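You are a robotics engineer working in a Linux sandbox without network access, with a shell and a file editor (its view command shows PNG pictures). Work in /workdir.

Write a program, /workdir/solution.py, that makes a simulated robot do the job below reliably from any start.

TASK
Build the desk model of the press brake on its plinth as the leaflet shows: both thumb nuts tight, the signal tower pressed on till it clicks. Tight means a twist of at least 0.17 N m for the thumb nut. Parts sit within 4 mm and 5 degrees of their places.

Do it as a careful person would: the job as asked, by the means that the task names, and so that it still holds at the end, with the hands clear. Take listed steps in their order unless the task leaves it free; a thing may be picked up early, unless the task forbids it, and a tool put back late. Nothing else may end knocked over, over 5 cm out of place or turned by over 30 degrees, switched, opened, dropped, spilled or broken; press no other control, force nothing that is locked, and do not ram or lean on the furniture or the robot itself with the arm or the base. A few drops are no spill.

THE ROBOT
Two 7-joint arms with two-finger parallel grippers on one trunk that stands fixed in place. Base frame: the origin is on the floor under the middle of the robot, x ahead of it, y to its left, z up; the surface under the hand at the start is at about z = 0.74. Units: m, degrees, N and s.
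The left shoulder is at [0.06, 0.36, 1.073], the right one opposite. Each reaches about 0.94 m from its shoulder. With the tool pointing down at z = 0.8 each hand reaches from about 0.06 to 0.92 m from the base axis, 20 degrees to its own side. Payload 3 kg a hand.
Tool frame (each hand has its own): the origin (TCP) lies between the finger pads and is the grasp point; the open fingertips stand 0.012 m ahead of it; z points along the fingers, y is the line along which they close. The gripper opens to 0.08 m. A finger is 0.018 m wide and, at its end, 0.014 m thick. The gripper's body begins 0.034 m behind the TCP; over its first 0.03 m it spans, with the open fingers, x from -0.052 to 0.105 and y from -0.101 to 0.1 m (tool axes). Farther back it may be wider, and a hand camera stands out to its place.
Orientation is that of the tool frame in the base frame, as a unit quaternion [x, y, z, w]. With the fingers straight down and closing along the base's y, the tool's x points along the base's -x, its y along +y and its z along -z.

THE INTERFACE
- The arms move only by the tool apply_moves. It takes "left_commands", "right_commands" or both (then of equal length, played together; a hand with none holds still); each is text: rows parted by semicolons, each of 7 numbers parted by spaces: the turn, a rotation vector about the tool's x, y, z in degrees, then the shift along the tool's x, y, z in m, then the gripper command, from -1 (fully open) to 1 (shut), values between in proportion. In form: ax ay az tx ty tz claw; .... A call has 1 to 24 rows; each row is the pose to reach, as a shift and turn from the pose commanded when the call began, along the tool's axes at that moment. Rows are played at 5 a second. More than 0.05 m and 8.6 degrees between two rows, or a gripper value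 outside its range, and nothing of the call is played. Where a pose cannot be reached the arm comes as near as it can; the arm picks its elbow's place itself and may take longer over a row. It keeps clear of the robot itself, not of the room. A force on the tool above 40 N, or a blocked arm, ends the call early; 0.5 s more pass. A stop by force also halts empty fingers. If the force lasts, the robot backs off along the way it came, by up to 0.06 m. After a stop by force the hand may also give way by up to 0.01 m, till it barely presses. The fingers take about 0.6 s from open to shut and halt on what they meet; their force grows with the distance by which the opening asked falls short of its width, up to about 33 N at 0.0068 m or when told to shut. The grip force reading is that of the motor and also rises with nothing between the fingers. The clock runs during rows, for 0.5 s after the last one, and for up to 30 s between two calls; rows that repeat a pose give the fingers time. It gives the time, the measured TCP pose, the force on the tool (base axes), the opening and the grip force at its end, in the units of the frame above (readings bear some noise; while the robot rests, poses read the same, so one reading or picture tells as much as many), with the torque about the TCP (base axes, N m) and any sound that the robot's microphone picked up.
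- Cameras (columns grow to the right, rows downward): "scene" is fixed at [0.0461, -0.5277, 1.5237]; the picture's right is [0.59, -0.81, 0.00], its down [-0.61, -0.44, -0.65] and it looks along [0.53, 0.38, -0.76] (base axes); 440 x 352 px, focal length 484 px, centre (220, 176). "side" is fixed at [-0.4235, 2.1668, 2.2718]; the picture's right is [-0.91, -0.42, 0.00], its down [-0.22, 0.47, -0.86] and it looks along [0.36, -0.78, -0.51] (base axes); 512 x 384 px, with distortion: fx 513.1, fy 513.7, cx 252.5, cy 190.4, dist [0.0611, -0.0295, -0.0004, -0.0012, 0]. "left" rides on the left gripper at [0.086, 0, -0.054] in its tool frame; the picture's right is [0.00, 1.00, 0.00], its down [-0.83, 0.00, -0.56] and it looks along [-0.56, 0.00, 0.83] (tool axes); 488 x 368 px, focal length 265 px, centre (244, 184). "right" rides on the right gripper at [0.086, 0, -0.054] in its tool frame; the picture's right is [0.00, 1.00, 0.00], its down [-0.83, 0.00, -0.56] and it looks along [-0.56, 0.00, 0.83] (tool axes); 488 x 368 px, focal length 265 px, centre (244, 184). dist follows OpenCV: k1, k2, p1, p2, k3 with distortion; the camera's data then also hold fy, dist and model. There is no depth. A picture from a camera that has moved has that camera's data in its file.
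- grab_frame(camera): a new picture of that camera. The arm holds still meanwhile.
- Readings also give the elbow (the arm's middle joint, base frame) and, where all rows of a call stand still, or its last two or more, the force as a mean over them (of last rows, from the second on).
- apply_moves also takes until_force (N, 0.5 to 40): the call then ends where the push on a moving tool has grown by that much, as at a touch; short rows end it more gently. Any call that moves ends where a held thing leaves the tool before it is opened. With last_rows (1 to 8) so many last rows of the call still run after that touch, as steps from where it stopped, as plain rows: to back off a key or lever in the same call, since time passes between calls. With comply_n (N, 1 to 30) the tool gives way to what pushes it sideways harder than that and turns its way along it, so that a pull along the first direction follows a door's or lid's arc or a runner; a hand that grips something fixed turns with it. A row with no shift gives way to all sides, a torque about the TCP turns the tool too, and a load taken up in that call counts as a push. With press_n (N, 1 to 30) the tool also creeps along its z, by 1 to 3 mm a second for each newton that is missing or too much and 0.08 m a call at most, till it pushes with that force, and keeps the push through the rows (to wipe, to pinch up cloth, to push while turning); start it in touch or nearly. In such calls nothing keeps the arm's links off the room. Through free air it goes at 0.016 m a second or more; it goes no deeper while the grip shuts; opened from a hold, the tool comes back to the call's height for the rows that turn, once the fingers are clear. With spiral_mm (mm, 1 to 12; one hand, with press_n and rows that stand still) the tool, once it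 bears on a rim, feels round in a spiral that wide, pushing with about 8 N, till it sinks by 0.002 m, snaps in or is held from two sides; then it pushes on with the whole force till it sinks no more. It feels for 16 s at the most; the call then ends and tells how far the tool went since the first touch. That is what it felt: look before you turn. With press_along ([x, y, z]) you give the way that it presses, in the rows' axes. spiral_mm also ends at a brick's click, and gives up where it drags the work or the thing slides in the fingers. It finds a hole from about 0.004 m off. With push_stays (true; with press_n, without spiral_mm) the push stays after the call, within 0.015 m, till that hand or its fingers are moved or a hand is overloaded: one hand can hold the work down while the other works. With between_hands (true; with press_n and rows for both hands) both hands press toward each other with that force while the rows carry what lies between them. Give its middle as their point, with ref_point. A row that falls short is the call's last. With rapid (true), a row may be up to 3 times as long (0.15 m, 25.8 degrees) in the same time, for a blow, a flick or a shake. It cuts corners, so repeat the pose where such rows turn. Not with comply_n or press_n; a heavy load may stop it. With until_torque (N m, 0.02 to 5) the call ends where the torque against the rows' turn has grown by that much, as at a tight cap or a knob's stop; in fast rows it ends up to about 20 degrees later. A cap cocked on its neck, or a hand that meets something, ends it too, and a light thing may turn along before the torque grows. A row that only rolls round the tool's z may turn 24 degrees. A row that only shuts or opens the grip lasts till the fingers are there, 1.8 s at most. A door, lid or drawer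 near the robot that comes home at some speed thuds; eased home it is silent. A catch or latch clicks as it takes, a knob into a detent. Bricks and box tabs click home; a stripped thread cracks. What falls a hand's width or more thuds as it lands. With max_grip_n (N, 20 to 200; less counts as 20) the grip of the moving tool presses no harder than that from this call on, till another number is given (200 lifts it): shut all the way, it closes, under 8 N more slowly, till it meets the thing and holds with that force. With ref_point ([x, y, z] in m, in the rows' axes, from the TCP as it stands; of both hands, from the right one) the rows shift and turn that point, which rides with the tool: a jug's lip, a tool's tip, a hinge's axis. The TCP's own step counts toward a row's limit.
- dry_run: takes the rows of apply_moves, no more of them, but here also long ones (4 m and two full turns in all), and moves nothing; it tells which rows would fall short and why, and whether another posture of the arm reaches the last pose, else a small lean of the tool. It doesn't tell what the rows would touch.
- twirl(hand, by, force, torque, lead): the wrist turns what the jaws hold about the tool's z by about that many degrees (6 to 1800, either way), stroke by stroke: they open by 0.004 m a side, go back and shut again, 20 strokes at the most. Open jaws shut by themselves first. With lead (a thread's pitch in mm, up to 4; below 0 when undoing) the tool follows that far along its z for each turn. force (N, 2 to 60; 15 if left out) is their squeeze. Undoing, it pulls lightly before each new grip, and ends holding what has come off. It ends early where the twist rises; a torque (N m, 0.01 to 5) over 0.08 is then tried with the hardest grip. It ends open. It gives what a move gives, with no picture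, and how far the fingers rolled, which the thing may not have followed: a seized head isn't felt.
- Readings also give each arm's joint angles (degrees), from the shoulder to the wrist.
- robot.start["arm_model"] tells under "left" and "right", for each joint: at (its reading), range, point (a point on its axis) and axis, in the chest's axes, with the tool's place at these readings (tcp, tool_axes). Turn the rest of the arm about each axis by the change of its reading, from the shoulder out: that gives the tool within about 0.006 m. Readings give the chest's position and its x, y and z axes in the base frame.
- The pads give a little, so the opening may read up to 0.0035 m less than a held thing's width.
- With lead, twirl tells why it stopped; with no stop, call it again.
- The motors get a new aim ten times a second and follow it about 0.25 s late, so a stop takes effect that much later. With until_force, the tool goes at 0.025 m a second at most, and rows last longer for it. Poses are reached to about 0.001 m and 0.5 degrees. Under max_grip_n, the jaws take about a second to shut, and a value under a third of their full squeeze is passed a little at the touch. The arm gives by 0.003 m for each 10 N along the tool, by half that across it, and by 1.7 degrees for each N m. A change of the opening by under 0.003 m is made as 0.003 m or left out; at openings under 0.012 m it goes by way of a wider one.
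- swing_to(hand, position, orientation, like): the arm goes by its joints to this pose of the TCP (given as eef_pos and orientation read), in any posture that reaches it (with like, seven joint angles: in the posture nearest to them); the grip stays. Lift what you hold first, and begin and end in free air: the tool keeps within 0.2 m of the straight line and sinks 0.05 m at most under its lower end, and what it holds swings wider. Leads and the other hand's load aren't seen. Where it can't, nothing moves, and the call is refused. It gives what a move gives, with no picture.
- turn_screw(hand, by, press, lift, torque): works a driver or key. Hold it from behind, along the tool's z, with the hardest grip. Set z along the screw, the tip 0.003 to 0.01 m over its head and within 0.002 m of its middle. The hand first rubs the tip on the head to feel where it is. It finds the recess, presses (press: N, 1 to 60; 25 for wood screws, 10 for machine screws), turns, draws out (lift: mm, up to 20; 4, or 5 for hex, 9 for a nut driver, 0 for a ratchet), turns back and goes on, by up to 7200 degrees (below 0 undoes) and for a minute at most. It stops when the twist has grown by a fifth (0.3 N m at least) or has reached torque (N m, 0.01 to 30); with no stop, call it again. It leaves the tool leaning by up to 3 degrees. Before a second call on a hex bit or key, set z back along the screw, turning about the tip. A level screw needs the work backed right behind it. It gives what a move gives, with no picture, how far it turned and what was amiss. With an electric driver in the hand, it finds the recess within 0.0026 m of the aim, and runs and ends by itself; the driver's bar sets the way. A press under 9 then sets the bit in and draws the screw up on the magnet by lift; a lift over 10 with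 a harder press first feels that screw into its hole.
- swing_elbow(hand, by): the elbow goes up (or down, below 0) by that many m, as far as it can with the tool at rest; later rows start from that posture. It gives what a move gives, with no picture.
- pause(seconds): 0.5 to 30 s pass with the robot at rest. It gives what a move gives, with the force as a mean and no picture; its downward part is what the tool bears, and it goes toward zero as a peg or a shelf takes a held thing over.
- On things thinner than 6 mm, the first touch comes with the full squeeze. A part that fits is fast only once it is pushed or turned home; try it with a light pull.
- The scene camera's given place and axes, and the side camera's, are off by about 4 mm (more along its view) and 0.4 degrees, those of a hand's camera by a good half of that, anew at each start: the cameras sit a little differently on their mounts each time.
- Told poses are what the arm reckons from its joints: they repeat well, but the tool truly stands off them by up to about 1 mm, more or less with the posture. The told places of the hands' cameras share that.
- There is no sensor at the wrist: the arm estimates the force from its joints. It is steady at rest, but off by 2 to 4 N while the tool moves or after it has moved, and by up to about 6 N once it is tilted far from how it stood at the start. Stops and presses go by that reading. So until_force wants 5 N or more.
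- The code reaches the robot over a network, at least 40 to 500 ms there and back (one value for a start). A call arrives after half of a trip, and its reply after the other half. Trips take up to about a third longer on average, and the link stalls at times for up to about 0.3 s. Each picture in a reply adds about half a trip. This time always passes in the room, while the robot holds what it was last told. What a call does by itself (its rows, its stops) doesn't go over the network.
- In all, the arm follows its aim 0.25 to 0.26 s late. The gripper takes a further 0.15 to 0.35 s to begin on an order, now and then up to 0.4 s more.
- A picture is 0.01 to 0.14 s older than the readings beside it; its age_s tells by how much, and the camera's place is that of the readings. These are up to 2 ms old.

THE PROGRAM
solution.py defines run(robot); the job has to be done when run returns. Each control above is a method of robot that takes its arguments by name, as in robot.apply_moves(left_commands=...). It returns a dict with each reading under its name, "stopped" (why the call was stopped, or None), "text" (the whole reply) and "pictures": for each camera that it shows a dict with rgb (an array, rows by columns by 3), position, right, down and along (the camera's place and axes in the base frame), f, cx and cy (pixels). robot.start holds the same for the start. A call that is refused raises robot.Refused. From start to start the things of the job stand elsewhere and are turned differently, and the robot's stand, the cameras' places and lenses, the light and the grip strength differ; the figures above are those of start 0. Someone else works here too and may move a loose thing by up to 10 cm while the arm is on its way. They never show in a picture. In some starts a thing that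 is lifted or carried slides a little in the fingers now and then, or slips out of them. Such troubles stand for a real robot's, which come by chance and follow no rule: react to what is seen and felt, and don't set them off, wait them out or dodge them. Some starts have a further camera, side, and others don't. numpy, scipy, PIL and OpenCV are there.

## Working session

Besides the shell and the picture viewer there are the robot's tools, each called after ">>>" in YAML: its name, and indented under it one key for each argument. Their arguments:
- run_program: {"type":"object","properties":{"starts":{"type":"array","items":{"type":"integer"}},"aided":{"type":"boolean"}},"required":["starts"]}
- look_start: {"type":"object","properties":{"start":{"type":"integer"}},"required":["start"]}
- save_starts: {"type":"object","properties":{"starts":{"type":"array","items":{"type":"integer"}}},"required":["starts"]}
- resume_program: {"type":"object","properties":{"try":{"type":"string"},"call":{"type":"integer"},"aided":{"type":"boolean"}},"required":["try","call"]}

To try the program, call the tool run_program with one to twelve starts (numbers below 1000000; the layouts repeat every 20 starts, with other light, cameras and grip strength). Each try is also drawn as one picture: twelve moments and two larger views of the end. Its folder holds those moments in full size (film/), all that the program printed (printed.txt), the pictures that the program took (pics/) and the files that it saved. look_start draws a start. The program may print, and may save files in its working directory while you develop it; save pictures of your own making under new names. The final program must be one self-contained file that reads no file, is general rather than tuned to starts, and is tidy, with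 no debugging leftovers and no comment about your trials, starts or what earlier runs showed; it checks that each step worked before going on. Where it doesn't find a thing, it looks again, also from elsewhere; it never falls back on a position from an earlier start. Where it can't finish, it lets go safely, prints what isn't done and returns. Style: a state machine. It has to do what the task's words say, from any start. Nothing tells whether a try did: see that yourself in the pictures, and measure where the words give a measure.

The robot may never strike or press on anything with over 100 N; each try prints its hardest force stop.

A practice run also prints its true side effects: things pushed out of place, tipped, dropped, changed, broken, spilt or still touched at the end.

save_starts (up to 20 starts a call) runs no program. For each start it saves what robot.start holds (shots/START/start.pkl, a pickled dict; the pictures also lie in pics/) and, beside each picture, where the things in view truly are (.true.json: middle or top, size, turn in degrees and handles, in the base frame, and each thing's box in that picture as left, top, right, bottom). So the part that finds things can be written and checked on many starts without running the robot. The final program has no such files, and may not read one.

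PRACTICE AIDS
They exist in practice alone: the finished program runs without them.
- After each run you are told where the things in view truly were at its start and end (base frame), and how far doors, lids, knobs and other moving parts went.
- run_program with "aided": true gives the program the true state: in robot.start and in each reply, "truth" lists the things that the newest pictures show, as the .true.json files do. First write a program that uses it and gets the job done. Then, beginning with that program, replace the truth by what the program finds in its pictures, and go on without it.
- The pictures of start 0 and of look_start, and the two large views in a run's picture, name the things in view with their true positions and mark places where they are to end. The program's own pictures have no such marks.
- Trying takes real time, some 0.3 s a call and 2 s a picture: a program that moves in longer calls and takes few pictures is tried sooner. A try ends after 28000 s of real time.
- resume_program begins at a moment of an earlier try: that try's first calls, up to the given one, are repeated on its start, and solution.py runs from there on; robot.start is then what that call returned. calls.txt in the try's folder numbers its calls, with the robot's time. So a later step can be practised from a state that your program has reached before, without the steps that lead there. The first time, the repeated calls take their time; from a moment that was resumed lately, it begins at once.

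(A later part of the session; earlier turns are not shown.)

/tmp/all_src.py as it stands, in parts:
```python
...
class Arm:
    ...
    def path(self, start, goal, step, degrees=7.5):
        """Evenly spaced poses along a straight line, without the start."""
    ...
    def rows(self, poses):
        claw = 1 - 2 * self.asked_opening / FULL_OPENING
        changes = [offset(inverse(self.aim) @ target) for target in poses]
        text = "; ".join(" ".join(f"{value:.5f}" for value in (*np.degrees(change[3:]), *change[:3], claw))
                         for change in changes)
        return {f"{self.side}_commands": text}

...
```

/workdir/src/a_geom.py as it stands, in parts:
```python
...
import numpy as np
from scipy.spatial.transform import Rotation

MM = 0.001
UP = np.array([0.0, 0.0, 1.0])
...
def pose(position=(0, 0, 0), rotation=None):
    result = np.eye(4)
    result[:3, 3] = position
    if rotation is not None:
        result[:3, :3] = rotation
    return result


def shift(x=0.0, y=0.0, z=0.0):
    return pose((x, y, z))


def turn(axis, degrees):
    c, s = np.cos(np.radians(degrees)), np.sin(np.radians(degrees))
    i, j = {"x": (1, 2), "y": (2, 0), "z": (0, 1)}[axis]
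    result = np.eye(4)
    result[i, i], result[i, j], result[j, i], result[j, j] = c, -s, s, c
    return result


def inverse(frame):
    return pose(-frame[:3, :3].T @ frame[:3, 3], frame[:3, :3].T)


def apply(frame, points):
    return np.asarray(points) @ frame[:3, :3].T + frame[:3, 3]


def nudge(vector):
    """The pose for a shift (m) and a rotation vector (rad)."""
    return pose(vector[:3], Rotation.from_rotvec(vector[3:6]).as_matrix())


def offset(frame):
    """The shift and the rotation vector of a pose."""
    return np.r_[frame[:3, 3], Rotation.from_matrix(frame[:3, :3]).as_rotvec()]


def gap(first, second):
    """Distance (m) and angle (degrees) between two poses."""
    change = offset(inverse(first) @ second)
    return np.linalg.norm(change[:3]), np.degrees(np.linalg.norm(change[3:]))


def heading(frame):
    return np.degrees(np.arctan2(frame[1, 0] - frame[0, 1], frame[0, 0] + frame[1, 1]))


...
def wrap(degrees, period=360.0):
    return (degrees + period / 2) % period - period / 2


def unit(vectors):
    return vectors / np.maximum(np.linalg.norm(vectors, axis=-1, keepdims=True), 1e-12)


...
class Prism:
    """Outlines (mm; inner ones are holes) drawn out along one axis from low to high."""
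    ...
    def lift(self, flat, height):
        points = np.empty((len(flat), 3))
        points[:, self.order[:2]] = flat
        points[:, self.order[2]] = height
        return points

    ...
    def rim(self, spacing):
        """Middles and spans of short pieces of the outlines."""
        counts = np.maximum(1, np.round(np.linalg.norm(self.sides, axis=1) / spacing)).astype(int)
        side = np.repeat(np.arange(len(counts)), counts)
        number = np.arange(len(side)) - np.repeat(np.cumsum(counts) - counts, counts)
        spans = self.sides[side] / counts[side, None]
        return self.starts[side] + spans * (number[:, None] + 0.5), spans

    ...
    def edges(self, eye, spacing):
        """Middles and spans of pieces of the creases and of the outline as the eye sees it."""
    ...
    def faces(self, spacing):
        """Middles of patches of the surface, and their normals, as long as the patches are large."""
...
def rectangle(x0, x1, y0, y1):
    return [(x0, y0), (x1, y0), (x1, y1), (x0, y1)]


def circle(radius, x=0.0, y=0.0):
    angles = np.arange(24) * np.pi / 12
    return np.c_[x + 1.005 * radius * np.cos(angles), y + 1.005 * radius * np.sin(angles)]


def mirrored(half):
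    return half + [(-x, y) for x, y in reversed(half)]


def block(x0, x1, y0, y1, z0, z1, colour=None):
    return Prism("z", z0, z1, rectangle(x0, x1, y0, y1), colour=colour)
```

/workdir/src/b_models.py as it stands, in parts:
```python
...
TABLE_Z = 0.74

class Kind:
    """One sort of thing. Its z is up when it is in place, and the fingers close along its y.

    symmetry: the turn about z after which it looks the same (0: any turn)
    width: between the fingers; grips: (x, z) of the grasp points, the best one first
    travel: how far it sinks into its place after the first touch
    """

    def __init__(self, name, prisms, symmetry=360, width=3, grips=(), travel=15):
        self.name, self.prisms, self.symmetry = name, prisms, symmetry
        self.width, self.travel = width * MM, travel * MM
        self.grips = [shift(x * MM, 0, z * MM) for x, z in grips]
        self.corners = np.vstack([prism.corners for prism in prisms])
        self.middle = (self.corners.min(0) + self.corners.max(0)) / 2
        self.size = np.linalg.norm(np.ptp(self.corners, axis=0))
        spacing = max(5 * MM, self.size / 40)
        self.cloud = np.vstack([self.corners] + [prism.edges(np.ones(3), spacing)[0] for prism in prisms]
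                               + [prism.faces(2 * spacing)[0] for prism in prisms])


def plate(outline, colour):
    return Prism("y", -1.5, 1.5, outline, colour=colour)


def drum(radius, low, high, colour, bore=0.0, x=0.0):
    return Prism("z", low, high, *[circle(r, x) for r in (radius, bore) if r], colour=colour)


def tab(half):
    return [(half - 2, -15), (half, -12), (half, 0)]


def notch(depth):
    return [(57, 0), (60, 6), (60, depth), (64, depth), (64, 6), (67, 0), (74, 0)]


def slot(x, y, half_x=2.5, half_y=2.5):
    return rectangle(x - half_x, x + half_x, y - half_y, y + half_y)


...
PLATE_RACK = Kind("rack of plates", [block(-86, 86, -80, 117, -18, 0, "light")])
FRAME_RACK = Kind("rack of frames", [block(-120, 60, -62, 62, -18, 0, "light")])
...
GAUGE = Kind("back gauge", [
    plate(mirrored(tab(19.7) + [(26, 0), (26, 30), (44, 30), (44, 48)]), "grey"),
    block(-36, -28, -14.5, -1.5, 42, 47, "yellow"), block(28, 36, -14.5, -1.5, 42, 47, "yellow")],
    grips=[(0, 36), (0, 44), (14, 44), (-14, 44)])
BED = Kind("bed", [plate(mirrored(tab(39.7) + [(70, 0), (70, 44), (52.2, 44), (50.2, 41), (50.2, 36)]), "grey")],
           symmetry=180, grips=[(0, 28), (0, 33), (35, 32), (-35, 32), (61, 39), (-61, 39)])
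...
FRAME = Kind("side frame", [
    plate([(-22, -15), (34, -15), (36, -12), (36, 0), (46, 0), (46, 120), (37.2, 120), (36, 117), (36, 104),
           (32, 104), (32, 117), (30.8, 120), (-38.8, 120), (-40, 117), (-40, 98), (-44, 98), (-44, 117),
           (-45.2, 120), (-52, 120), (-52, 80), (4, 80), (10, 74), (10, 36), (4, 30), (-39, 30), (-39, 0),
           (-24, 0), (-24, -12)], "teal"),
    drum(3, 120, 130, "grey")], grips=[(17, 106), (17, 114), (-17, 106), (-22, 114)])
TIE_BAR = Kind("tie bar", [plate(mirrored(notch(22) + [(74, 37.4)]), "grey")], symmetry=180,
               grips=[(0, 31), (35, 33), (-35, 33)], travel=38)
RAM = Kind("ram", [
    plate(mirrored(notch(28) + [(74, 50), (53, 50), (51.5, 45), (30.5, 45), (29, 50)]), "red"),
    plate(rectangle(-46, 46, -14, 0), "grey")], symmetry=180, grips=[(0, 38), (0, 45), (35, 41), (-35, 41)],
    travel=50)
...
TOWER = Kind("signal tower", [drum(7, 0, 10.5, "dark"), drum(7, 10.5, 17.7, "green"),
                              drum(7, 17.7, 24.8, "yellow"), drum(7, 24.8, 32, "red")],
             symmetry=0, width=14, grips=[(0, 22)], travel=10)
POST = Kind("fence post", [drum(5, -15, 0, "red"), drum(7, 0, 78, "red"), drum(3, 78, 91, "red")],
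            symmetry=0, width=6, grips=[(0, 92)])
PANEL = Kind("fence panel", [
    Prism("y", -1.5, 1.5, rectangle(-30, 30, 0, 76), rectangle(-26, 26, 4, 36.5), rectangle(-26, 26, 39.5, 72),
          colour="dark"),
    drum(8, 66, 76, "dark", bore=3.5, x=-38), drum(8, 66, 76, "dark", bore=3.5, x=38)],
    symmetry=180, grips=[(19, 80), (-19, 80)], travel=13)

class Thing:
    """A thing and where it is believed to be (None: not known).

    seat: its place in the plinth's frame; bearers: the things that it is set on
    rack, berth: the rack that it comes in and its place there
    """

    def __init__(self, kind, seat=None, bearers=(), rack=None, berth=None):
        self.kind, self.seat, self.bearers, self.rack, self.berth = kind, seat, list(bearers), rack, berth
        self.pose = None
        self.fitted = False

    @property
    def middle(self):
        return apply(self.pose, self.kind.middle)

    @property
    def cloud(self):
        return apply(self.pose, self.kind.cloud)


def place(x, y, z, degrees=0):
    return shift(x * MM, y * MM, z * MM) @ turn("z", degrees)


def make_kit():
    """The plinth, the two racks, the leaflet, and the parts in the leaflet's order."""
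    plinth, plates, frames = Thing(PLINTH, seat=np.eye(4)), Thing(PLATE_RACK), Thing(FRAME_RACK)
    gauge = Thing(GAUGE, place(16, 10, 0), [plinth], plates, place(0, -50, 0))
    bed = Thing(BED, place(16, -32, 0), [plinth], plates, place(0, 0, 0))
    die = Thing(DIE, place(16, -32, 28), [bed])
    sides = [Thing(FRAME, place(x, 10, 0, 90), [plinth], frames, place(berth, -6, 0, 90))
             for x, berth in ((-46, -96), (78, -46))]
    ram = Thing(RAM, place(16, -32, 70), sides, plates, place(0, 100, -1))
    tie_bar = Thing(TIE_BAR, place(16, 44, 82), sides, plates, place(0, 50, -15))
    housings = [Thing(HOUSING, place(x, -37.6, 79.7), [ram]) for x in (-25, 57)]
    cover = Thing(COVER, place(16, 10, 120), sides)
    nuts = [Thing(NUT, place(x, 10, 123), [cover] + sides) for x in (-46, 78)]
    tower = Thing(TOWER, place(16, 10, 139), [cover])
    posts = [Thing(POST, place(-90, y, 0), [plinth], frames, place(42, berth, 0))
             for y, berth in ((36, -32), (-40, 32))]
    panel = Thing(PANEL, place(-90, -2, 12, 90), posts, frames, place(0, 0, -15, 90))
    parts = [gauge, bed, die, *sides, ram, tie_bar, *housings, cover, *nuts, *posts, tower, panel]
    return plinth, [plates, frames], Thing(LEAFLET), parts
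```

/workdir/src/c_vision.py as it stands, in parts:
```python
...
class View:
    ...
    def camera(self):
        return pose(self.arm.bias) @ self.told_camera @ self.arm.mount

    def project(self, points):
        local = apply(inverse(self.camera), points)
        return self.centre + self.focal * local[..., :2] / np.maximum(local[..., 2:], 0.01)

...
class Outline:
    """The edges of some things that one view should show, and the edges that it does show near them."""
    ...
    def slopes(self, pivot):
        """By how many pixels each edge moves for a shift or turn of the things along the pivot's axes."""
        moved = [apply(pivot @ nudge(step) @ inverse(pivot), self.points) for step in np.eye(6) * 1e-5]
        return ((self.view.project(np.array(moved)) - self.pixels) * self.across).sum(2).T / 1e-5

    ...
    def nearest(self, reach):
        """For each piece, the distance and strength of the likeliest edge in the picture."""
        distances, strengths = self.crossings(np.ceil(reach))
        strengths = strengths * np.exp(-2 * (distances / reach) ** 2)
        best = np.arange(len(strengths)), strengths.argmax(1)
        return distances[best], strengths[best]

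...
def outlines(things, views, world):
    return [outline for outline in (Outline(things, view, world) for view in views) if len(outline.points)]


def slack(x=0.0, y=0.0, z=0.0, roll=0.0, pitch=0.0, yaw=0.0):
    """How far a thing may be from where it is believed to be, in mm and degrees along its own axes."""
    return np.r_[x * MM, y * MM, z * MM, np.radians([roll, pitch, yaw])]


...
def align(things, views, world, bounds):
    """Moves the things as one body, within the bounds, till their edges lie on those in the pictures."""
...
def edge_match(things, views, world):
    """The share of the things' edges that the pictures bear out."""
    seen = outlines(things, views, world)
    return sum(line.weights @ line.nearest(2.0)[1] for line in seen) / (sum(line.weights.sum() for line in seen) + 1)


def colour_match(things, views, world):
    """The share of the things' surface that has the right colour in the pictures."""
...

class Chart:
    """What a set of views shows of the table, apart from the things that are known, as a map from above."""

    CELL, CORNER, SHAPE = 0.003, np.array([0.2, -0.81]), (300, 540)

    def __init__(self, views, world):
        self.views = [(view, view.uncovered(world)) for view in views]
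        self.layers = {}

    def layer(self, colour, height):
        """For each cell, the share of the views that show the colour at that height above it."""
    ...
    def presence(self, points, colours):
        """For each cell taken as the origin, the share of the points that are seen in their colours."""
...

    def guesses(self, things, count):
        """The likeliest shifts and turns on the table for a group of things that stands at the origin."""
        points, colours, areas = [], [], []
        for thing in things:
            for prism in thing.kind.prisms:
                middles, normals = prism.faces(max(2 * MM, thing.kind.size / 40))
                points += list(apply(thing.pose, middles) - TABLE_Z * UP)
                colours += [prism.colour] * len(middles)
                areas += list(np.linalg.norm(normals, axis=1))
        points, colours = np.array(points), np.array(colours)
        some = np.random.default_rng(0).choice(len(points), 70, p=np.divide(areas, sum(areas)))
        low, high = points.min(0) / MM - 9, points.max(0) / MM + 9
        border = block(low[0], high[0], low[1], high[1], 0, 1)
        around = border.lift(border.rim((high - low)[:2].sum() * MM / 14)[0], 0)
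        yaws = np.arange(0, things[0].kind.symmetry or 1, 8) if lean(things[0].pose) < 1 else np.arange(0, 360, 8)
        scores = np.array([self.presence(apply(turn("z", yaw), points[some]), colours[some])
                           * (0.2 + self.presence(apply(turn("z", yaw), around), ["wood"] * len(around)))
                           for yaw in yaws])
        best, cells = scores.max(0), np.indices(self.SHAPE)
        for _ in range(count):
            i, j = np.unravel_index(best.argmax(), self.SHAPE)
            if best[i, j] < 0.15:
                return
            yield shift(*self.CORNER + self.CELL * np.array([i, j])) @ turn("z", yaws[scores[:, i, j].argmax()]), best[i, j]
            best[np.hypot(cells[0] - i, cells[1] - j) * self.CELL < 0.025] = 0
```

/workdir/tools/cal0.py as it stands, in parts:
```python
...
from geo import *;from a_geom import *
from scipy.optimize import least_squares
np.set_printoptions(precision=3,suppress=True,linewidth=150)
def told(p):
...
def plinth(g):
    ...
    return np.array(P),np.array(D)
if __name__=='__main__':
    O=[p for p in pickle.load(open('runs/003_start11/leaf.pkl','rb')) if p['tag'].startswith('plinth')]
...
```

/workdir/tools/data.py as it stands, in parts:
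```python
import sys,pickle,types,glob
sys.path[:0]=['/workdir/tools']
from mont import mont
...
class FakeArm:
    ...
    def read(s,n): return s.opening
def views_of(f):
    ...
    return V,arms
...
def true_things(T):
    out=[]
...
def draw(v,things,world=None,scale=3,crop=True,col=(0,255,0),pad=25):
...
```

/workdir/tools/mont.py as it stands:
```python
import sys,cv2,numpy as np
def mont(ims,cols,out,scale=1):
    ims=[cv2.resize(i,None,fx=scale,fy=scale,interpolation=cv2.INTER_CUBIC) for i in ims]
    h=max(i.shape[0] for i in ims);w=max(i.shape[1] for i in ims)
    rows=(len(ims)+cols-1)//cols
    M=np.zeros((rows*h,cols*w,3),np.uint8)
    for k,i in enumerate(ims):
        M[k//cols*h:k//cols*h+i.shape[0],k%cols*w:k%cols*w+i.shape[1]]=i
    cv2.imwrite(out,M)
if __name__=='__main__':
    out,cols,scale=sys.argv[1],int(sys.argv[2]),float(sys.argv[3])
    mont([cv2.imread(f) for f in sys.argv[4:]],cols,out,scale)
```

View /workdir/view/a.png

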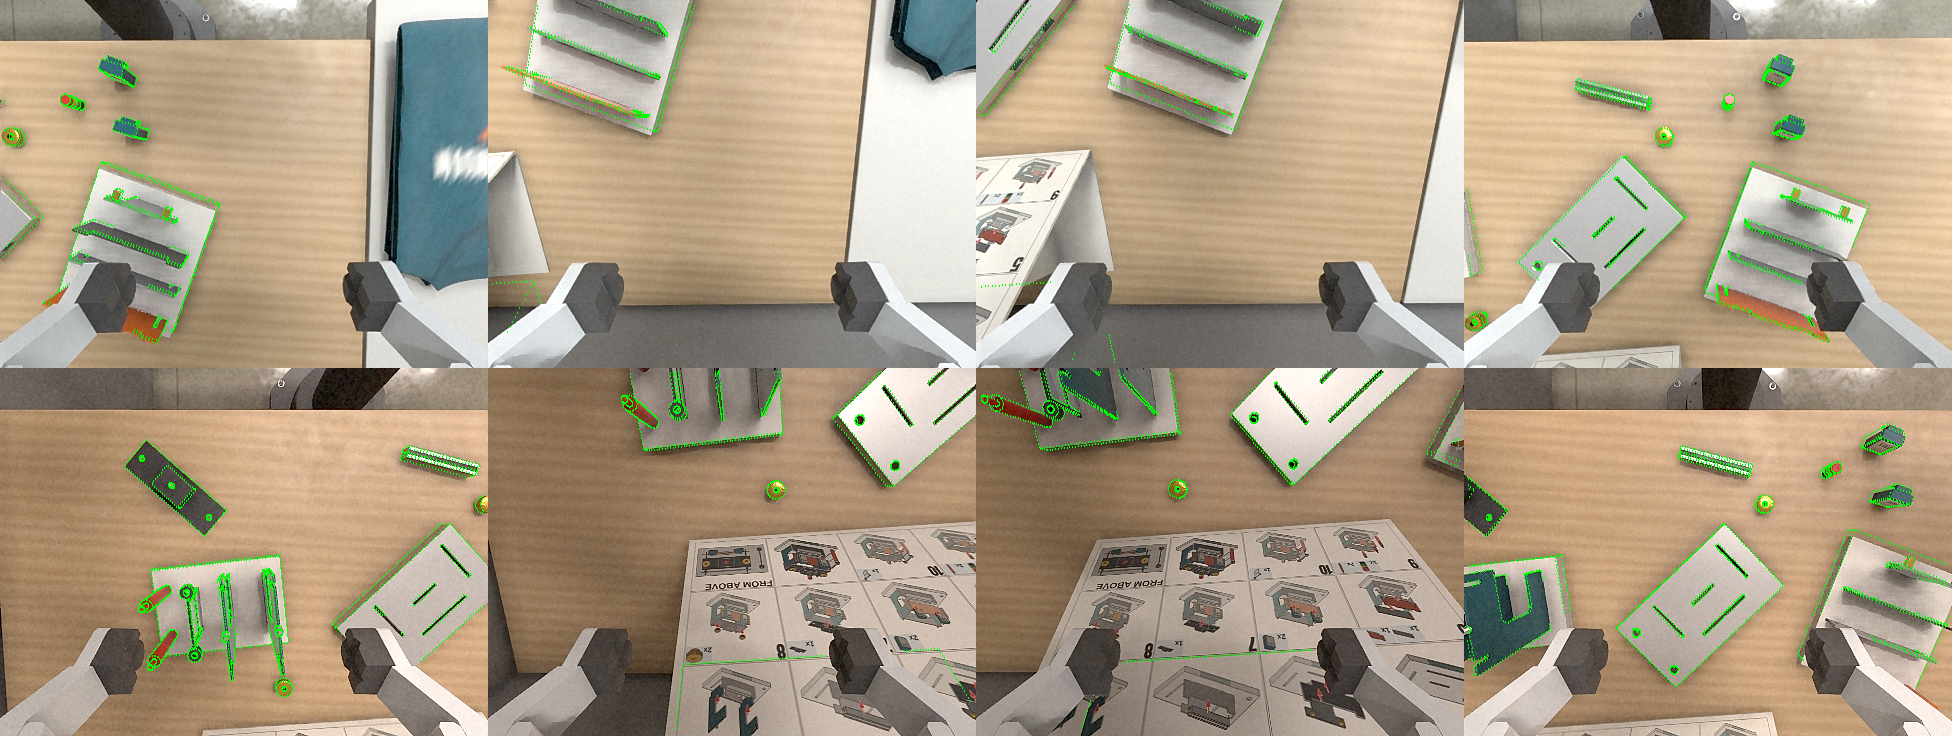

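```bash
cd /workdir && python - <<'E'
s=open('src/c_vision.py').read()
s=s.replace('''class Chart:''','''def calibrate(arms, plinth, views, world):
    """Finds how each camera sits on its hand, and each arm's bias, from views of the plinth from all round."""
    first, sightings = plinth.pose, []
    for view in views:
        plinth.pose = first
        align([plinth], [view], world, slack(8, 8, 6, yaw=1))
        align([plinth], [view], world, slack(1, 1, 2, 1, 1, 0.5))
        if edge_match([plinth], [view], world) > 0.55:
            line = Outline([plinth], view, world)
            distances, strengths = line.nearest(1.5)
            sightings.append((view, apply(inverse(plinth.pose), line.points),
                              line.pixels + line.across * distances[:, None],
                              line.across * np.sqrt(strengths * line.weights)[:, None]))
    spread = np.concatenate([slack(9, 9, yaw=3)] + [np.r_[slack(2, 2, 3, 0.3, 0.3, 0.3), [0.5 * MM] * 3]] * len(arms))

    def misfits(scaled):
        values = scaled * spread
        plinth.pose = first @ nudge(values)
        for arm, own in zip(arms, values[6:].reshape(-1, 9)):
            arm.mount, arm.bias = nudge(own), own[6:]
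        return np.concatenate([scaled] + [((view.project(apply(plinth.pose, points)) - pixels) * across).sum(1)
                                          for view, points, pixels, across in sightings])

    misfits(least_squares(misfits, np.zeros(len(spread))).x)
    return all(sum(view.arm is arm for view, *_ in sightings) >= 3 for arm in arms)


class Chart:''')
open('src/c_vision.py','w').write(s)
s=open('src/a_geom.py').read()
s=s.replace('from scipy.spatial','from scipy.optimize import least_squares\nfrom scipy.spatial')
open('src/a_geom.py','w').write(s)
E
cat > tools/dims.py <<'E'
import sys,time;sys.path[:0]=['/workdir/tools']
from data import *
def dims(obs,floor=()):
    """obs: list of (thing, views, world, bounds): per-plane offsets"""
    keys={};rows=[]
    for n,(t,V,world,b) in enumerate(obs):
        k=t.kind
        for l in outlines([t],V,world):
            d,s=l.nearest(2.0);J=l.slopes(t.pose);P=apply(inverse(t.pose),l.points)*1e3
            ax=[np.abs(J[:,a])<0.02*np.linalg.norm(J[:,:3],axis=1) for a in range(3)]
            for i in range(len(d)):
                e={(n,j):J[i,j]*b[j] for j in range(6)};p=P[i];rad=None
                for pr in k.prisms:
                    for lp in pr.loops:
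                        if len(lp)==24 and pr.order[2]==2:
                            c=lp.mean(0)*1e3;r=np.linalg.norm(lp[0]*1e3-c)/1.005
                            if abs(np.linalg.norm(p[:2]-c)-r)<.1: rad=(r,unit(p[:2]-c),c)
                if rad:
                    e['r%.1f'%rad[0]]=J[i,:2]@rad[1]*1e-3
                    if abs(rad[2][0])>1:e['cx%.1f'%abs(rad[2][0])]=J[i,0]*1e-3*np.sign(rad[2][0])
                for a in ((2,) if rad else range(3)):
                    if np.abs(k.corners[:,a]*1e3-p[a]).min()<.01:
                        sym=a<2 and np.abs(k.corners[:,a]*1e3+p[a]).min()<.01
                        e['%s%s%.1f'%('xyz'[a],'±'*int(sym),abs(p[a]) if sym else p[a]+1e-6)]=J[i,a]*1e-3*(np.sign(p[a]) if sym else 1)
                rows.append((e,d[i],s[i]*l.weights[i]))
                for q in e:keys.setdefault(q,len(keys))
    A=np.zeros((len(rows),len(keys)));y=np.array([r[1] for r in rows]);w=np.array([r[2] for r in rows])
    for i,r in enumerate(rows):
        for q,v in r[0].items():A[i,keys[q]]=v
    N=A.T@(A*w[:,None])+np.eye(len(keys))*4;x=np.linalg.solve(N,A.T@(w*y));sd=np.sqrt(np.diag(np.linalg.inv(N)))
    print(k.name,' '.join('%s:%+.2f'%(q,x[i]) for q,i in sorted((q,i) for q,i in keys.items() if isinstance(q,str)) if sd[i]<.3))
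if __name__=='__main__':
  O={}
  for f in sorted(glob.glob('runs/009*/views.pkl')):
    V,arms=views_of(f);T=true_things(V[0].truth);pl=T[0]
    for k,ref,b in((PLATE_RACK,BED,place(0,0,0)),(FRAME_RACK,PANEL,place(0,0,-15,90))):
        r=Thing(k);r.pose=[t for t in T if t.kind is ref][0].pose@inverse(b);r.pose[2,3]=.758;T.append(r)
    t0=time.time();ok=calibrate(list(arms.values()),pl,[v for v in V if v.tag in('survey','orbit')],T)
    print(f[9:16],ok,*[np.r_[offset(a.mount)*[1e3,1e3,1e3,57,57,57],a.bias*1e3] for a in arms.values()],round(time.time()-t0,1))
    p0=pl.pose;E=[]
    for v in V:
        if v.tag=='orbit':
            pl.pose=p0;align([pl],[v],T,slack(2,2,2));E.append(np.r_[(pl.pose-p0)[:3,3]*1e3,edge_match([pl],[v],T)])
    pl.pose=p0;print('   ',len(E),np.std(E,0),np.abs(E).max(0),np.mean(E,0))
    tw=Thing(TOWER);tw.pose=shift(z=.74);g=list(Chart([v for v in V if v.tag=='survey'],T).guesses([tw],1))
    if g:tw.pose=g[0][0]@tw.pose;T.append(tw)
    for t in T:
        t.pose[2,3]=(.743 if t.kind in(BED,GAUGE,FRAME,TIE_BAR,RAM,POST,PANEL) else .74)-t.kind.corners[:,2].min()
        W=[v for v in V if np.linalg.norm(v.camera[:3,3]-t.middle)<.33]
        b=slack(2,2,0,yaw=2,roll=1.5*(t.kind in(FRAME,POST,PANEL)),pitch=1.5*(t.kind is POST));align([t],W,T,b);O.setdefault(t.kind,[]).append((t,W,T,b))
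  for k,o in O.items():dims(o)
E
python tools/dims.py
```

```text
start20 True [-1.76 -0.17  2.54  0.15 -0.04  0.07 -0.03 -0.16  0.54] [ 1.54  1.97 -1.57 -0.02 -0.09  0.16  0.03  0.16 -1.32] 2.0
    12 [0.15 0.12 0.25 0.05] [0.47 0.23 0.49 0.94] [ 0.03  0.02 -0.08  0.84]
start21 True [ 1.37  0.92  2.83  0.22  0.16  0.34  0.16 -0.4   0.49] [ 1.31 -0.74 -2.16  0.14 -0.21  0.04 -0.16  0.4  -0.34] 1.6
    11 [0.19 0.18 0.22 0.05] [0.4  0.33 0.33 0.92] [-0.03 -0.01 -0.01  0.87]
start22 True [-0.93 -0.19 -4.57  0.3  -0.2  -0.    0.26  0.33  0.25] [ 1.71 -1.21  2.47  0.01  0.07 -0.03 -0.26 -0.34 -1.14] 1.4
    10 [0.17 0.12 0.18 0.06] [0.33 0.26 0.33 0.9 ] [-0.    0.04  0.06  0.84]
start23 True [-0.56  0.29 -3.08 -0.03 -0.14 -0.28  0.06 -0.11  0.1 ] [ 0.23 -1.61 -0.28 -0.18 -0.14 -0.1  -0.06  0.11 -1.25] 0.8
    4 [0.06 0.01 0.19 0.02] [0.11 0.03 0.24 0.82] [ 0.02 -0.02 -0.07  0.8 ]
start24 True [ 0.43 -2.51  0.66 -0.27 -0.02 -0.08  0.54 -0.26  0.64] [-1.73 -0.19  1.58 -0.06  0.11 -0.08 -0.54  0.26 -0.59] 1.5
    10 [0.11 0.1  0.18 0.05] [0.17 0.24 0.33 0.92] [-0.    0.02 -0.01  0.84]
start26 True [ 0.32 -1.98  5.27 -0.17  0.4   0.09  0.18  0.02  0.67] [-2.68 -0.5   1.83  0.07  0.04  0.03 -0.18 -0.02 -0.44] 1.7
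    10 [0.11 0.12 0.24 0.05] [0.34 0.24 0.45 0.91] [ 0.05  0.01 -0.07  0.84]
start28 True [-1.94  0.75  0.52  0.28 -0.05  0.18 -0.1  -0.46  0.02] [ 1.05 -0.51  5.39  0.11  0.39  0.19  0.1   0.46 -0.37] 1.4
    10 [0.37 0.14 0.21 0.07] [1.06 0.27 0.63 0.89] [ 0.1   0.03 -0.23  0.81]
plinth cx90.0:+0.06 r6.0:-0.37 x-25.0:+0.31 x-43.5:-0.26 x-48.5:+0.29 x-5.0:+0.36 x37.0:-0.35 x57.0:-0.32 x75.5:+0.34 x80.5:-0.25 x±106.0:+0.05 y-15.0:+0.23 y-29.5:-0.33 y-34.5:+0.30 y12.5:-0.35 y47.0:-0.27 y7.5:+0.32 y±60.0:+0.03 z-18.0:+1.42 z0.0:-0.15
bed x±50.2:+0.27 x±52.2:+0.07 x±70.0:-0.25 y±1.5:-0.13 z0.0:+0.40 z36.0:-0.01 z44.0:+0.03
die x±50.0:+0.04 y±0.0:-0.01 y±3.5:-0.09 y±7.0:+0.06 z0.0:+0.38 z12.0:+0.11 z16.0:+0.29
back gauge x±26.0:-0.16 x±28.0:-0.00 x±36.0:-0.10 x±44.0:-0.15 y-14.5:+0.17 y±1.5:-0.03 z0.0:+0.47 z30.0:+0.72 z42.0:+0.89 z47.0:+0.34 z48.0:+0.09
side frame r3.0:-0.13 x-38.8:-0.09 x-39.0:+0.19 x-40.0:-0.04 x-44.0:-0.11 x-45.2:-0.04 x-52.0:+0.05 x10.0:+0.11 x30.8:-0.03 x32.0:-0.01 x36.0:+0.14 x37.2:-0.04 x4.0:+0.08 x46.0:-0.24 y±1.5:-0.11 z0.0:+0.32 z104.0:-0.14 z120.0:-0.02 z130.0:-0.16 z30.0:-0.04 z36.0:+0.09 z74.0:-0.03 z80.0:+0.29 z98.0:-0.03
tie bar x±60.0:-0.05 x±64.0:-0.13 x±74.0:-0.20 y±1.5:+0.07 z37.4:-0.20
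ram x±29.0:-0.00 x±53.0:-0.19 x±60.0:-0.17 x±64.0:+0.03 x±74.0:-0.20 y±1.5:-0.20 z28.0:+0.01 z45.0:-0.20 z50.0:-0.28
drive housing x±10.0:-0.03 x±13.0:-0.06 x±15.0:-0.36 y-10.2:+0.09 y-10.5:+0.15 y10.3:+0.10 y3.8:-0.34 y7.5:+0.05 z0.0:+0.85 z2.0:+0.13 z23.6:+0.19 z35.3:+0.41 z38.0:+0.36 z39.0:-0.65 z41.0:-0.62
top cover cx62.0:+0.04 r2.8:-0.09 r3.7:-0.10 x±23.5:-0.00 x±74.0:+0.07 y±17.0:-0.20 y±24.0:-0.01 z0.0:+0.93 z19.0:+0.74 z29.0:-0.31 z3.0:-0.44
fence post r3.0:-0.06 r7.0:-0.24 z0.0:-0.49 z78.0:-0.52 z91.0:-0.11
fence panel cx38.0:-0.04 r3.5:+0.04 r8.0:+0.04 x±26.0:+0.28 x±30.0:-0.24 y±1.5:-0.07 z36.5:-0.06 z39.5:-0.23 z66.0:+0.78 z72.0:-0.27 z76.0:+0.10
thumb nut r12.0:-0.21 r3.3:-0.22 z14.0:-0.65 z6.0:+0.18
rack of plates x±86.0:+0.07 y-80.0:-0.04 y117.0:+0.24 z-18.0:+0.56 z0.0:-0.77
rack of frames x-120.0:-0.03 x60.0:+0.04 y±62.0:-0.04 z-18.0:+0.86 z0.0:-0.93
signal tower r7.0:-0.24 z0.0:+0.28 z10.5:-0.96 z17.7:-1.19 z24.8:-0.58 z32.0:-1.07
```

```bash
cd /workdir && python - <<'E'
s=open('src/b_models.py').read()
i=s.index('class Kind:');j=s.index('def plate(')
s=s[:i]+'''class Kind:
    """One sort of thing. Its z is up when it is in place, and the fingers close along its y.

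    symmetry: the turn about z after which it looks the same (0: any turn)
    grips: x and z of each grasp point and the width between the fingers there, the best one first
    travel: how far above its place it may first touch the model
    bypass: where, from its place, it comes down to get past a neighbour
    """

    def __init__(self, name, prisms, symmetry=360, grips=(), travel=15, bypass=None):
        self.name, self.prisms, self.symmetry = name, prisms, symmetry
        self.grips, self.travel = np.array(grips) * MM, travel * MM
        self.bypass = np.array(bypass or (0, 0, travel)) * MM
        self.corners = np.vstack([prism.corners for prism in prisms])
        self.middle = (self.corners.min(0) + self.corners.max(0)) / 2
        self.size = np.linalg.norm(np.ptp(self.corners, axis=0))
        spacing = max(6 * MM, self.size / 40)
        self.cloud = np.vstack([self.corners] + [prism.edges(np.ones(3), spacing)[0] for prism in prisms]
                               + [prism.faces(2 * spacing)[0] for prism in prisms])

    def alike(self, frame):
        """The poses in which it looks the same as in this one."""
        return [frame @ turn("z", degrees) for degrees in range(0, 360, self.symmetry or 15)]

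    def on_table(self, frame):
        return shift(z=TABLE_Z - apply(frame, self.corners)[:, 2].min()) @ frame


'''+s[j:]
i=s.index('def slot(');j=s.index('class Thing:')
s=s[:i]+'''def slot(x, y, half_x=2.2, half_y=2.2):
    return rectangle(x - half_x, x + half_x, y - half_y, y + half_y)


PLINTH = Kind("plinth", [Prism(
    "z", -18, 0, rectangle(-106, 106, -60, 60), slot(16, -32, half_x=40.7), slot(16, 10, half_x=20.7),
    slot(-46, 16, half_y=30.7), slot(78, 16, half_y=30.7), circle(5.6, -90, -40), circle(5.6, -90, 36),
    colour="light")])
PLATE_RACK = Kind("rack of plates", [block(-86, 86, -80, 117, -18, -1, "light")])
FRAME_RACK = Kind("rack of frames", [block(-120, 60, -62, 62, -18, -1, "light")])
LEAFLET = Kind("leaflet", [Prism("x", -210, 210, [(0, 0), (148, 257), (200, 0)], colour="light")])

GAUGE = Kind("back gauge", [
    plate(mirrored(tab(19.7) + [(25.9, 0), (25.9, 30.3), (43.9, 30.3), (43.9, 48)]), "grey"),
    block(-36, -28, -14.4, -1.5, 42.8, 47.4, "yellow"), block(28, 36, -14.4, -1.5, 42.8, 47.4, "yellow")],
    grips=[(0, 36, 3), (0, 44, 3), (14, 44, 3), (-14, 44, 3)])
BED = Kind("bed", [
    plate(mirrored(tab(39.7) + [(69.9, 0), (69.9, 44), (52.2, 44), (50.3, 41), (50.3, 36)]), "grey")],
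    symmetry=180, grips=[(0, 27, 3), (0, 33, 3), (35, 32, 3), (-35, 32, 3), (61, 39, 3), (-61, 39, 3)])
DIE = Kind("die", [
    Prism("x", -50, 50, mirrored([(1.85, 8), (1.85, 1.5), (2.85, 0), (7, 0), (7, 16), (3.5, 16), (0.01, 12)]),
          colour="grey")], symmetry=180, grips=[(0, 14.5, 14), (25, 14.5, 14), (-25, 14.5, 14)], travel=16)
FRAME = Kind("side frame", [
    plate([(-22, -15), (34, -15), (36, -12), (36, 0), (46, 0), (46, 120), (37.2, 120), (36, 117), (36, 104),
           (32, 104), (32, 117), (30.8, 120), (-38.8, 120), (-40, 117), (-40, 98), (-44, 98), (-44, 117),
           (-45.2, 120), (-52, 120), (-52, 80), (4, 80), (10, 74), (10, 36), (4, 30), (-39, 30), (-39, 0),
           (-24, 0), (-24, -12)], "teal"),
    drum(2.9, 120, 130, "grey")], grips=[(17, 107, 3), (17, 114, 3), (-17, 107, 3), (-22, 114, 3)], bypass=(3, 0, 44))
TIE_BAR = Kind("tie bar", [plate(mirrored(notch(22) + [(74, 37.3)]), "grey")],
               symmetry=180, grips=[(0, 31, 3), (35, 33, 3), (-35, 33, 3)], travel=38)
RAM = Kind("ram", [
    plate(mirrored(notch(28) + [(74, 49.8), (53, 49.8), (51.5, 45), (30.5, 45), (29, 49.8)]), "red"),
    plate(rectangle(-46, 46, -14, 0), "grey")],
    symmetry=180, grips=[(0, 38, 3), (0, 45, 3), (35, 41, 3), (-35, 41, 3)], travel=50)
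HOUSING = Kind("drive housing", [
    block(-14.7, 14.7, -10.1, 3.5, 0.4, 40.5, "teal"), block(-13, 13, -10.4, -10.1, 2, 38.5, "cream"),
    Prism("x", -10, 10, [(3.5, 35.5), (7.5, 35.5), (7.5, 23.7), (10.4, 23.7), (10.4, 38.2), (3.5, 38.2)],
          colour="teal")], grips=[(0, 35, 20.7)], travel=17, bypass=(0, -2, 42))
COVER = Kind("top cover", [
    Prism("z", 0, 3, rectangle(-74, 74, -24, 24), circle(3.6, -62), circle(3.6, 62), colour="dark"),
    block(-23.5, 23.5, -16.9, 16.9, 3, 19.5, "dark"), drum(2.8, 19.5, 29, "grey")],
    symmetry=180, grips=[(0, 18, 34)], travel=10)
NUT = Kind("thumb nut", [drum(7, 0, 6, "yellow"), drum(11.8, 6, 13.5, "yellow", bore=3.1)],
           symmetry=0, grips=[(0, 15, 24)], travel=7)
TOWER = Kind("signal tower", [
    drum(6.8, 0, 9.5, "dark"), drum(6.8, 9.5, 16.6, "green"), drum(6.8, 16.6, 24, "yellow"), drum(6.8, 24, 31, "red")],
    symmetry=0, grips=[(0, 22, 14)], travel=10)
POST = Kind("fence post", [drum(5, -15, 0, "red"), drum(6.8, 0, 77.6, "red"), drum(3, 77.6, 91, "red")],
            symmetry=0, grips=[(0, 92, 6)])
PANEL = Kind("fence panel", [
    Prism("y", -1.5, 1.5, rectangle(-30, 30, 0, 76), rectangle(-26, 26, 4, 36.5), rectangle(-26, 26, 39.5, 72),
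          colour="dark"),
    drum(8, 66.5, 76, "dark", bore=3.5, x=-38), drum(8, 66.5, 76, "dark", bore=3.5, x=38)],
    symmetry=180, grips=[(19, 80, 3), (-19, 80, 3)], travel=79)


'''+s[j:]
s=s.replace('''and the parts in the leaflet's order."""''','''and the parts of each of the leaflet's steps."""''')
s=s.replace('''    parts = [gauge, bed, die, *sides, ram, tie_bar, *housings, cover, *nuts, *posts, tower, panel]
    return plinth, [plates, frames], Thing(LEAFLET), parts''','''    steps = [[gauge, bed], [die], sides, [ram, tie_bar], housings, [cover], nuts, [*posts, tower], [panel]]
    return plinth, [plates, frames], Thing(LEAFLET), steps''')
s=s.replace("place(x, -37.6, 79.7)","place(x, -37.6, 79.5)").replace("place(16, 10, 139)","place(16, 10, 139.5)")
open('src/b_models.py','w').write(s)

s=open('src/c_vision.py').read()
i=s.index('    def guesses(')
s=s[:i]+'''    def guesses(self, things, yaws, count):
        """The likeliest moves on the table for a group of things that stands at the base's origin."""
        patches = [(point - TABLE_Z * UP, prism.colour, np.linalg.norm(normal))
                   for thing in things for prism in thing.kind.prisms
                   for middle, normal in zip(*prism.faces(max(2 * MM, thing.kind.size / 40)))
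                   if (point := apply(thing.pose, middle))[2] < TABLE_Z + 0.09]
        points, colours, areas = map(np.array, zip(*patches))
        some = np.random.default_rng(0).choice(len(points), 70, p=areas / areas.sum())
        low, high = points.min(0) / MM - 9, points.max(0) / MM + 9
        border = block(low[0], high[0], low[1], high[1], 0, 1)
        around = border.lift(border.rim((high - low)[:2].sum() * MM / 14)[0], 0)
        scores = np.array([self.presence(apply(turn("z", yaw), points[some]), colours[some])
                           * (0.2 + self.presence(apply(turn("z", yaw), around), ["wood"] * len(around)))
                           for yaw in yaws])
        best = scores.max(0)
        for _ in range(count):
            cell = np.unravel_index(best.argmax(), self.SHAPE)
            if best[cell] > 0.05:
                yield shift(*self.places[cell]) @ turn("z", yaws[scores[:, cell[0], cell[1]].argmax()])
            best[np.linalg.norm(self.places - self.places[cell], axis=2) < 0.025] = 0

    def table(self):
        """The least and the greatest x and y of the table's top."""
        wood = cv2.morphologyEx(np.uint8(self.layer("wood", 0) > 0.5), cv2.MORPH_OPEN, np.ones((9, 9), np.uint8))
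        rows, columns = np.flatnonzero(wood.sum(1) > 40), np.flatnonzero(wood.sum(0) > 30)
        return self.places[rows[0], columns[0]], self.places[rows[-1], columns[-1]]
'''
s=s.replace('''        self.layers = {}
''','''        self.places = self.CORNER + self.CELL * np.dstack(np.indices(self.SHAPE))
        self.layers = {}
''')
open('src/c_vision.py','w').write(s)
E
cat > src/e_bench.py <<'E'
# ---------------------------------------------------------------- what stands on the table

class Bench:
    """Everything on the table, as far as the cameras have found it."""

    def __init__(self):
        self.plinth, self.racks, self.leaflet, self.steps = make_kit()
        self.parts = [part for step in self.steps for part in step]
        self.things = [self.plinth, *self.racks, self.leaflet, *self.parts]
        self.table = None

    @property
    def model(self):
        return self.group(self.plinth)

    def group(self, thing):
        """The thing and the parts that stand in it."""
        return [thing] + [part for part in self.parts if (self.plinth if part.fitted else part.rack) is thing]

    def obstacles(self, *without):
        return np.vstack([np.zeros((0, 3))]
                         + [thing.cloud for thing in self.things if thing.pose is not None and thing not in without])

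    def put(self, thing, frame):
        thing.pose = frame
        for part in self.group(thing)[1:]:
            part.pose = None if frame is None else frame @ (part.seat if part.fitted else part.berth)

    def match(self, things, views):
        """How well the views bear the things out where they are believed to be, from 0 to 1."""
        return edge_match(things, views, self.things) * colour_match(things, views, self.things)

    def search(self, thing, views):
        """Looks for the thing all over the table. Tells whether it was found."""
        kind, group = thing.kind, self.group(thing)
        self.put(thing, None)
        chart = Chart(views, self.things)
        standing = kind.on_table(np.eye(4))
        self.put(thing, standing)
        yaws = range(-120, -59, 4) if kind is LEAFLET else range(0, kind.symmetry or 1, 8)
        doubt = {PLINTH: 180, HOUSING: 45}.get(kind, 360)
        best, found = LEAST_MATCH, None
        for guess, yaw in itertools.product(chart.guesses(group, yaws, 1 if kind is LEAFLET else 3), range(0, 360, doubt)):
            self.put(thing, guess @ turn("z", yaw) @ standing)
            align(group, views, self.things, slack(10, 10, yaw=min(25, 1.5 / kind.size)))
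            score = self.match(group, views)
            if score > best:
                best, found = score, thing.pose
        self.put(thing, found)
        return found is not None
LEAST_MATCH = 0.2
E
cat > /tmp/t.py <<'E'
import sys,time;sys.path[:0]=['/workdir/tools']
from data import *
ims=[]
for f in sorted(glob.glob('runs/009*/views.pkl')):
    V,arms=views_of(f);S=[v for v in V if v.tag=='survey'];T=true_things(S[0].truth);B=Bench();t0=time.time()
    B.search(B.plinth,S);calibrate(list(arms.values()),B.plinth,[v for v in V if v.tag in('survey','orbit')],B.things);out=[]
    for t in [*B.racks,B.leaflet]+[p for p in B.parts if not p.rack]:
        if not B.search(t,S): out.append('NO '+t.kind.name);continue
        u=min([u for u in T if u.kind is t.kind],key=lambda u:gap(u.pose,t.pose)[0],default=t)
        out.append('%s %.1f %.0f %.2f'%(t.kind.name[-5:],np.linalg.norm((t.pose-u.pose)[:2,3])*1e3,wrap(heading(t.pose)-heading(u.pose),t.kind.symmetry or .01),B.match(B.group(t),S)))
    print(f[9:16],' | '.join(out),*Chart(S,[]).table(),B.leaflet.pose[:2,3]-B.plinth.pose[:2,3],round(heading(B.leaflet.pose)),round(time.time()-t0))
    ims+=[draw(v,B.things[3:4],B.things,scale=1,crop=False) for v in (S[2],S[6]) if B.leaflet.pose is not None]
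mont(ims[:12],4,'view/a.png',.8)
E
python /tmp/t.py
```

```text
start20 lates 0.0 0 0.52 | rames 0.0 0 0.58 | aflet 0.0 0 0.73 | die 1.4 0 0.49 | using 1.4 1 0.63 | using 0.5 -1 0.57 | cover 1.2 0 0.66 | b nut 0.8 0 0.81 | b nut 0.6 0 0.80 | tower 0.0 0 0.58 [ 0.34 -0.64] [1.05 0.56] [0.25 0.05] -89 17
start21 lates 0.0 0 0.58 | rames 0.0 0 0.66 | aflet 0.0 0 0.47 | die 4.3 -0 0.62 | using 0.3 1 0.59 | using 0.8 -1 0.44 | cover 0.7 -0 0.65 | b nut 0.2 -0 0.82 | b nut 0.1 0 0.80 | tower 0.0 0 0.41 [ 0.3  -0.69] [0.99 0.51] [ 0.19 -0.16] -86 18
start22 lates 0.0 0 0.58 | rames 0.0 0 0.67 | aflet 0.0 0 0.73 | die 0.1 -0 0.60 | using 0.3 0 0.66 | using 0.4 0 0.61 | cover 0.4 0 0.65 | b nut 0.5 0 0.86 | b nut 0.8 0 0.81 | tower 0.0 0 0.52 [ 0.45 -0.59] [1.1  0.61] [ 0.23 -0.01] -97 19
start23 lates 0.0 0 0.37 | rames 0.0 0 0.58 | aflet 0.0 0 0.32 | die 0.6 -0 0.61 | using 0.7 0 0.38 | using 0.6 -1 0.32 | cover 1.3 0 0.61 | b nut 0.3 0 0.76 | b nut 0.8 0 0.72 | tower 0.0 0 0.52 [ 0.49 -0.64] [1.1  0.56] [ 0.15 -0.  ] -89 17
start24 lates 0.0 0 0.56 | rames 0.0 0 0.63 | aflet 0.0 0 0.76 | die 0.8 1 0.63 | using 0.4 -1 0.57 | using 0.7 1 0.45 | cover 0.7 -0 0.70 | b nut 0.5 -0 0.80 | b nut 0.2 -0 0.78 | tower 0.0 0 0.60 [ 0.4  -0.64] [1.09 0.56] [ 0.15 -0.03] -90 16
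start26 lates 0.0 0 0.61 | rames 0.0 0 0.56 | aflet 0.0 0 0.60 | die 1.0 0 0.60 | using 0.8 0 0.62 | using 1.0 0 0.55 | cover 0.1 -0 0.69 | b nut 1.0 -0 0.81 | b nut 0.6 0 0.78 | tower 0.0 0 0.58 [ 0.4  -0.64] [1.09 0.56] [ 0.2  -0.12] -94 16
start28 lates 0.0 0 0.60 | rames 0.0 0 0.55 | aflet 0.0 0 0.54 | die 0.5 0 0.60 | using 0.7 -1 0.49 | using 0.3 -3 0.45 | cover 0.8 0 0.57 | b nut 0.5 0 0.79 | b nut 0.9 0 0.63 | tower 0.0 0 0.51 [ 0.45 -0.59] [1.1  0.61] [ 0.19 -0.02] -88 16
```

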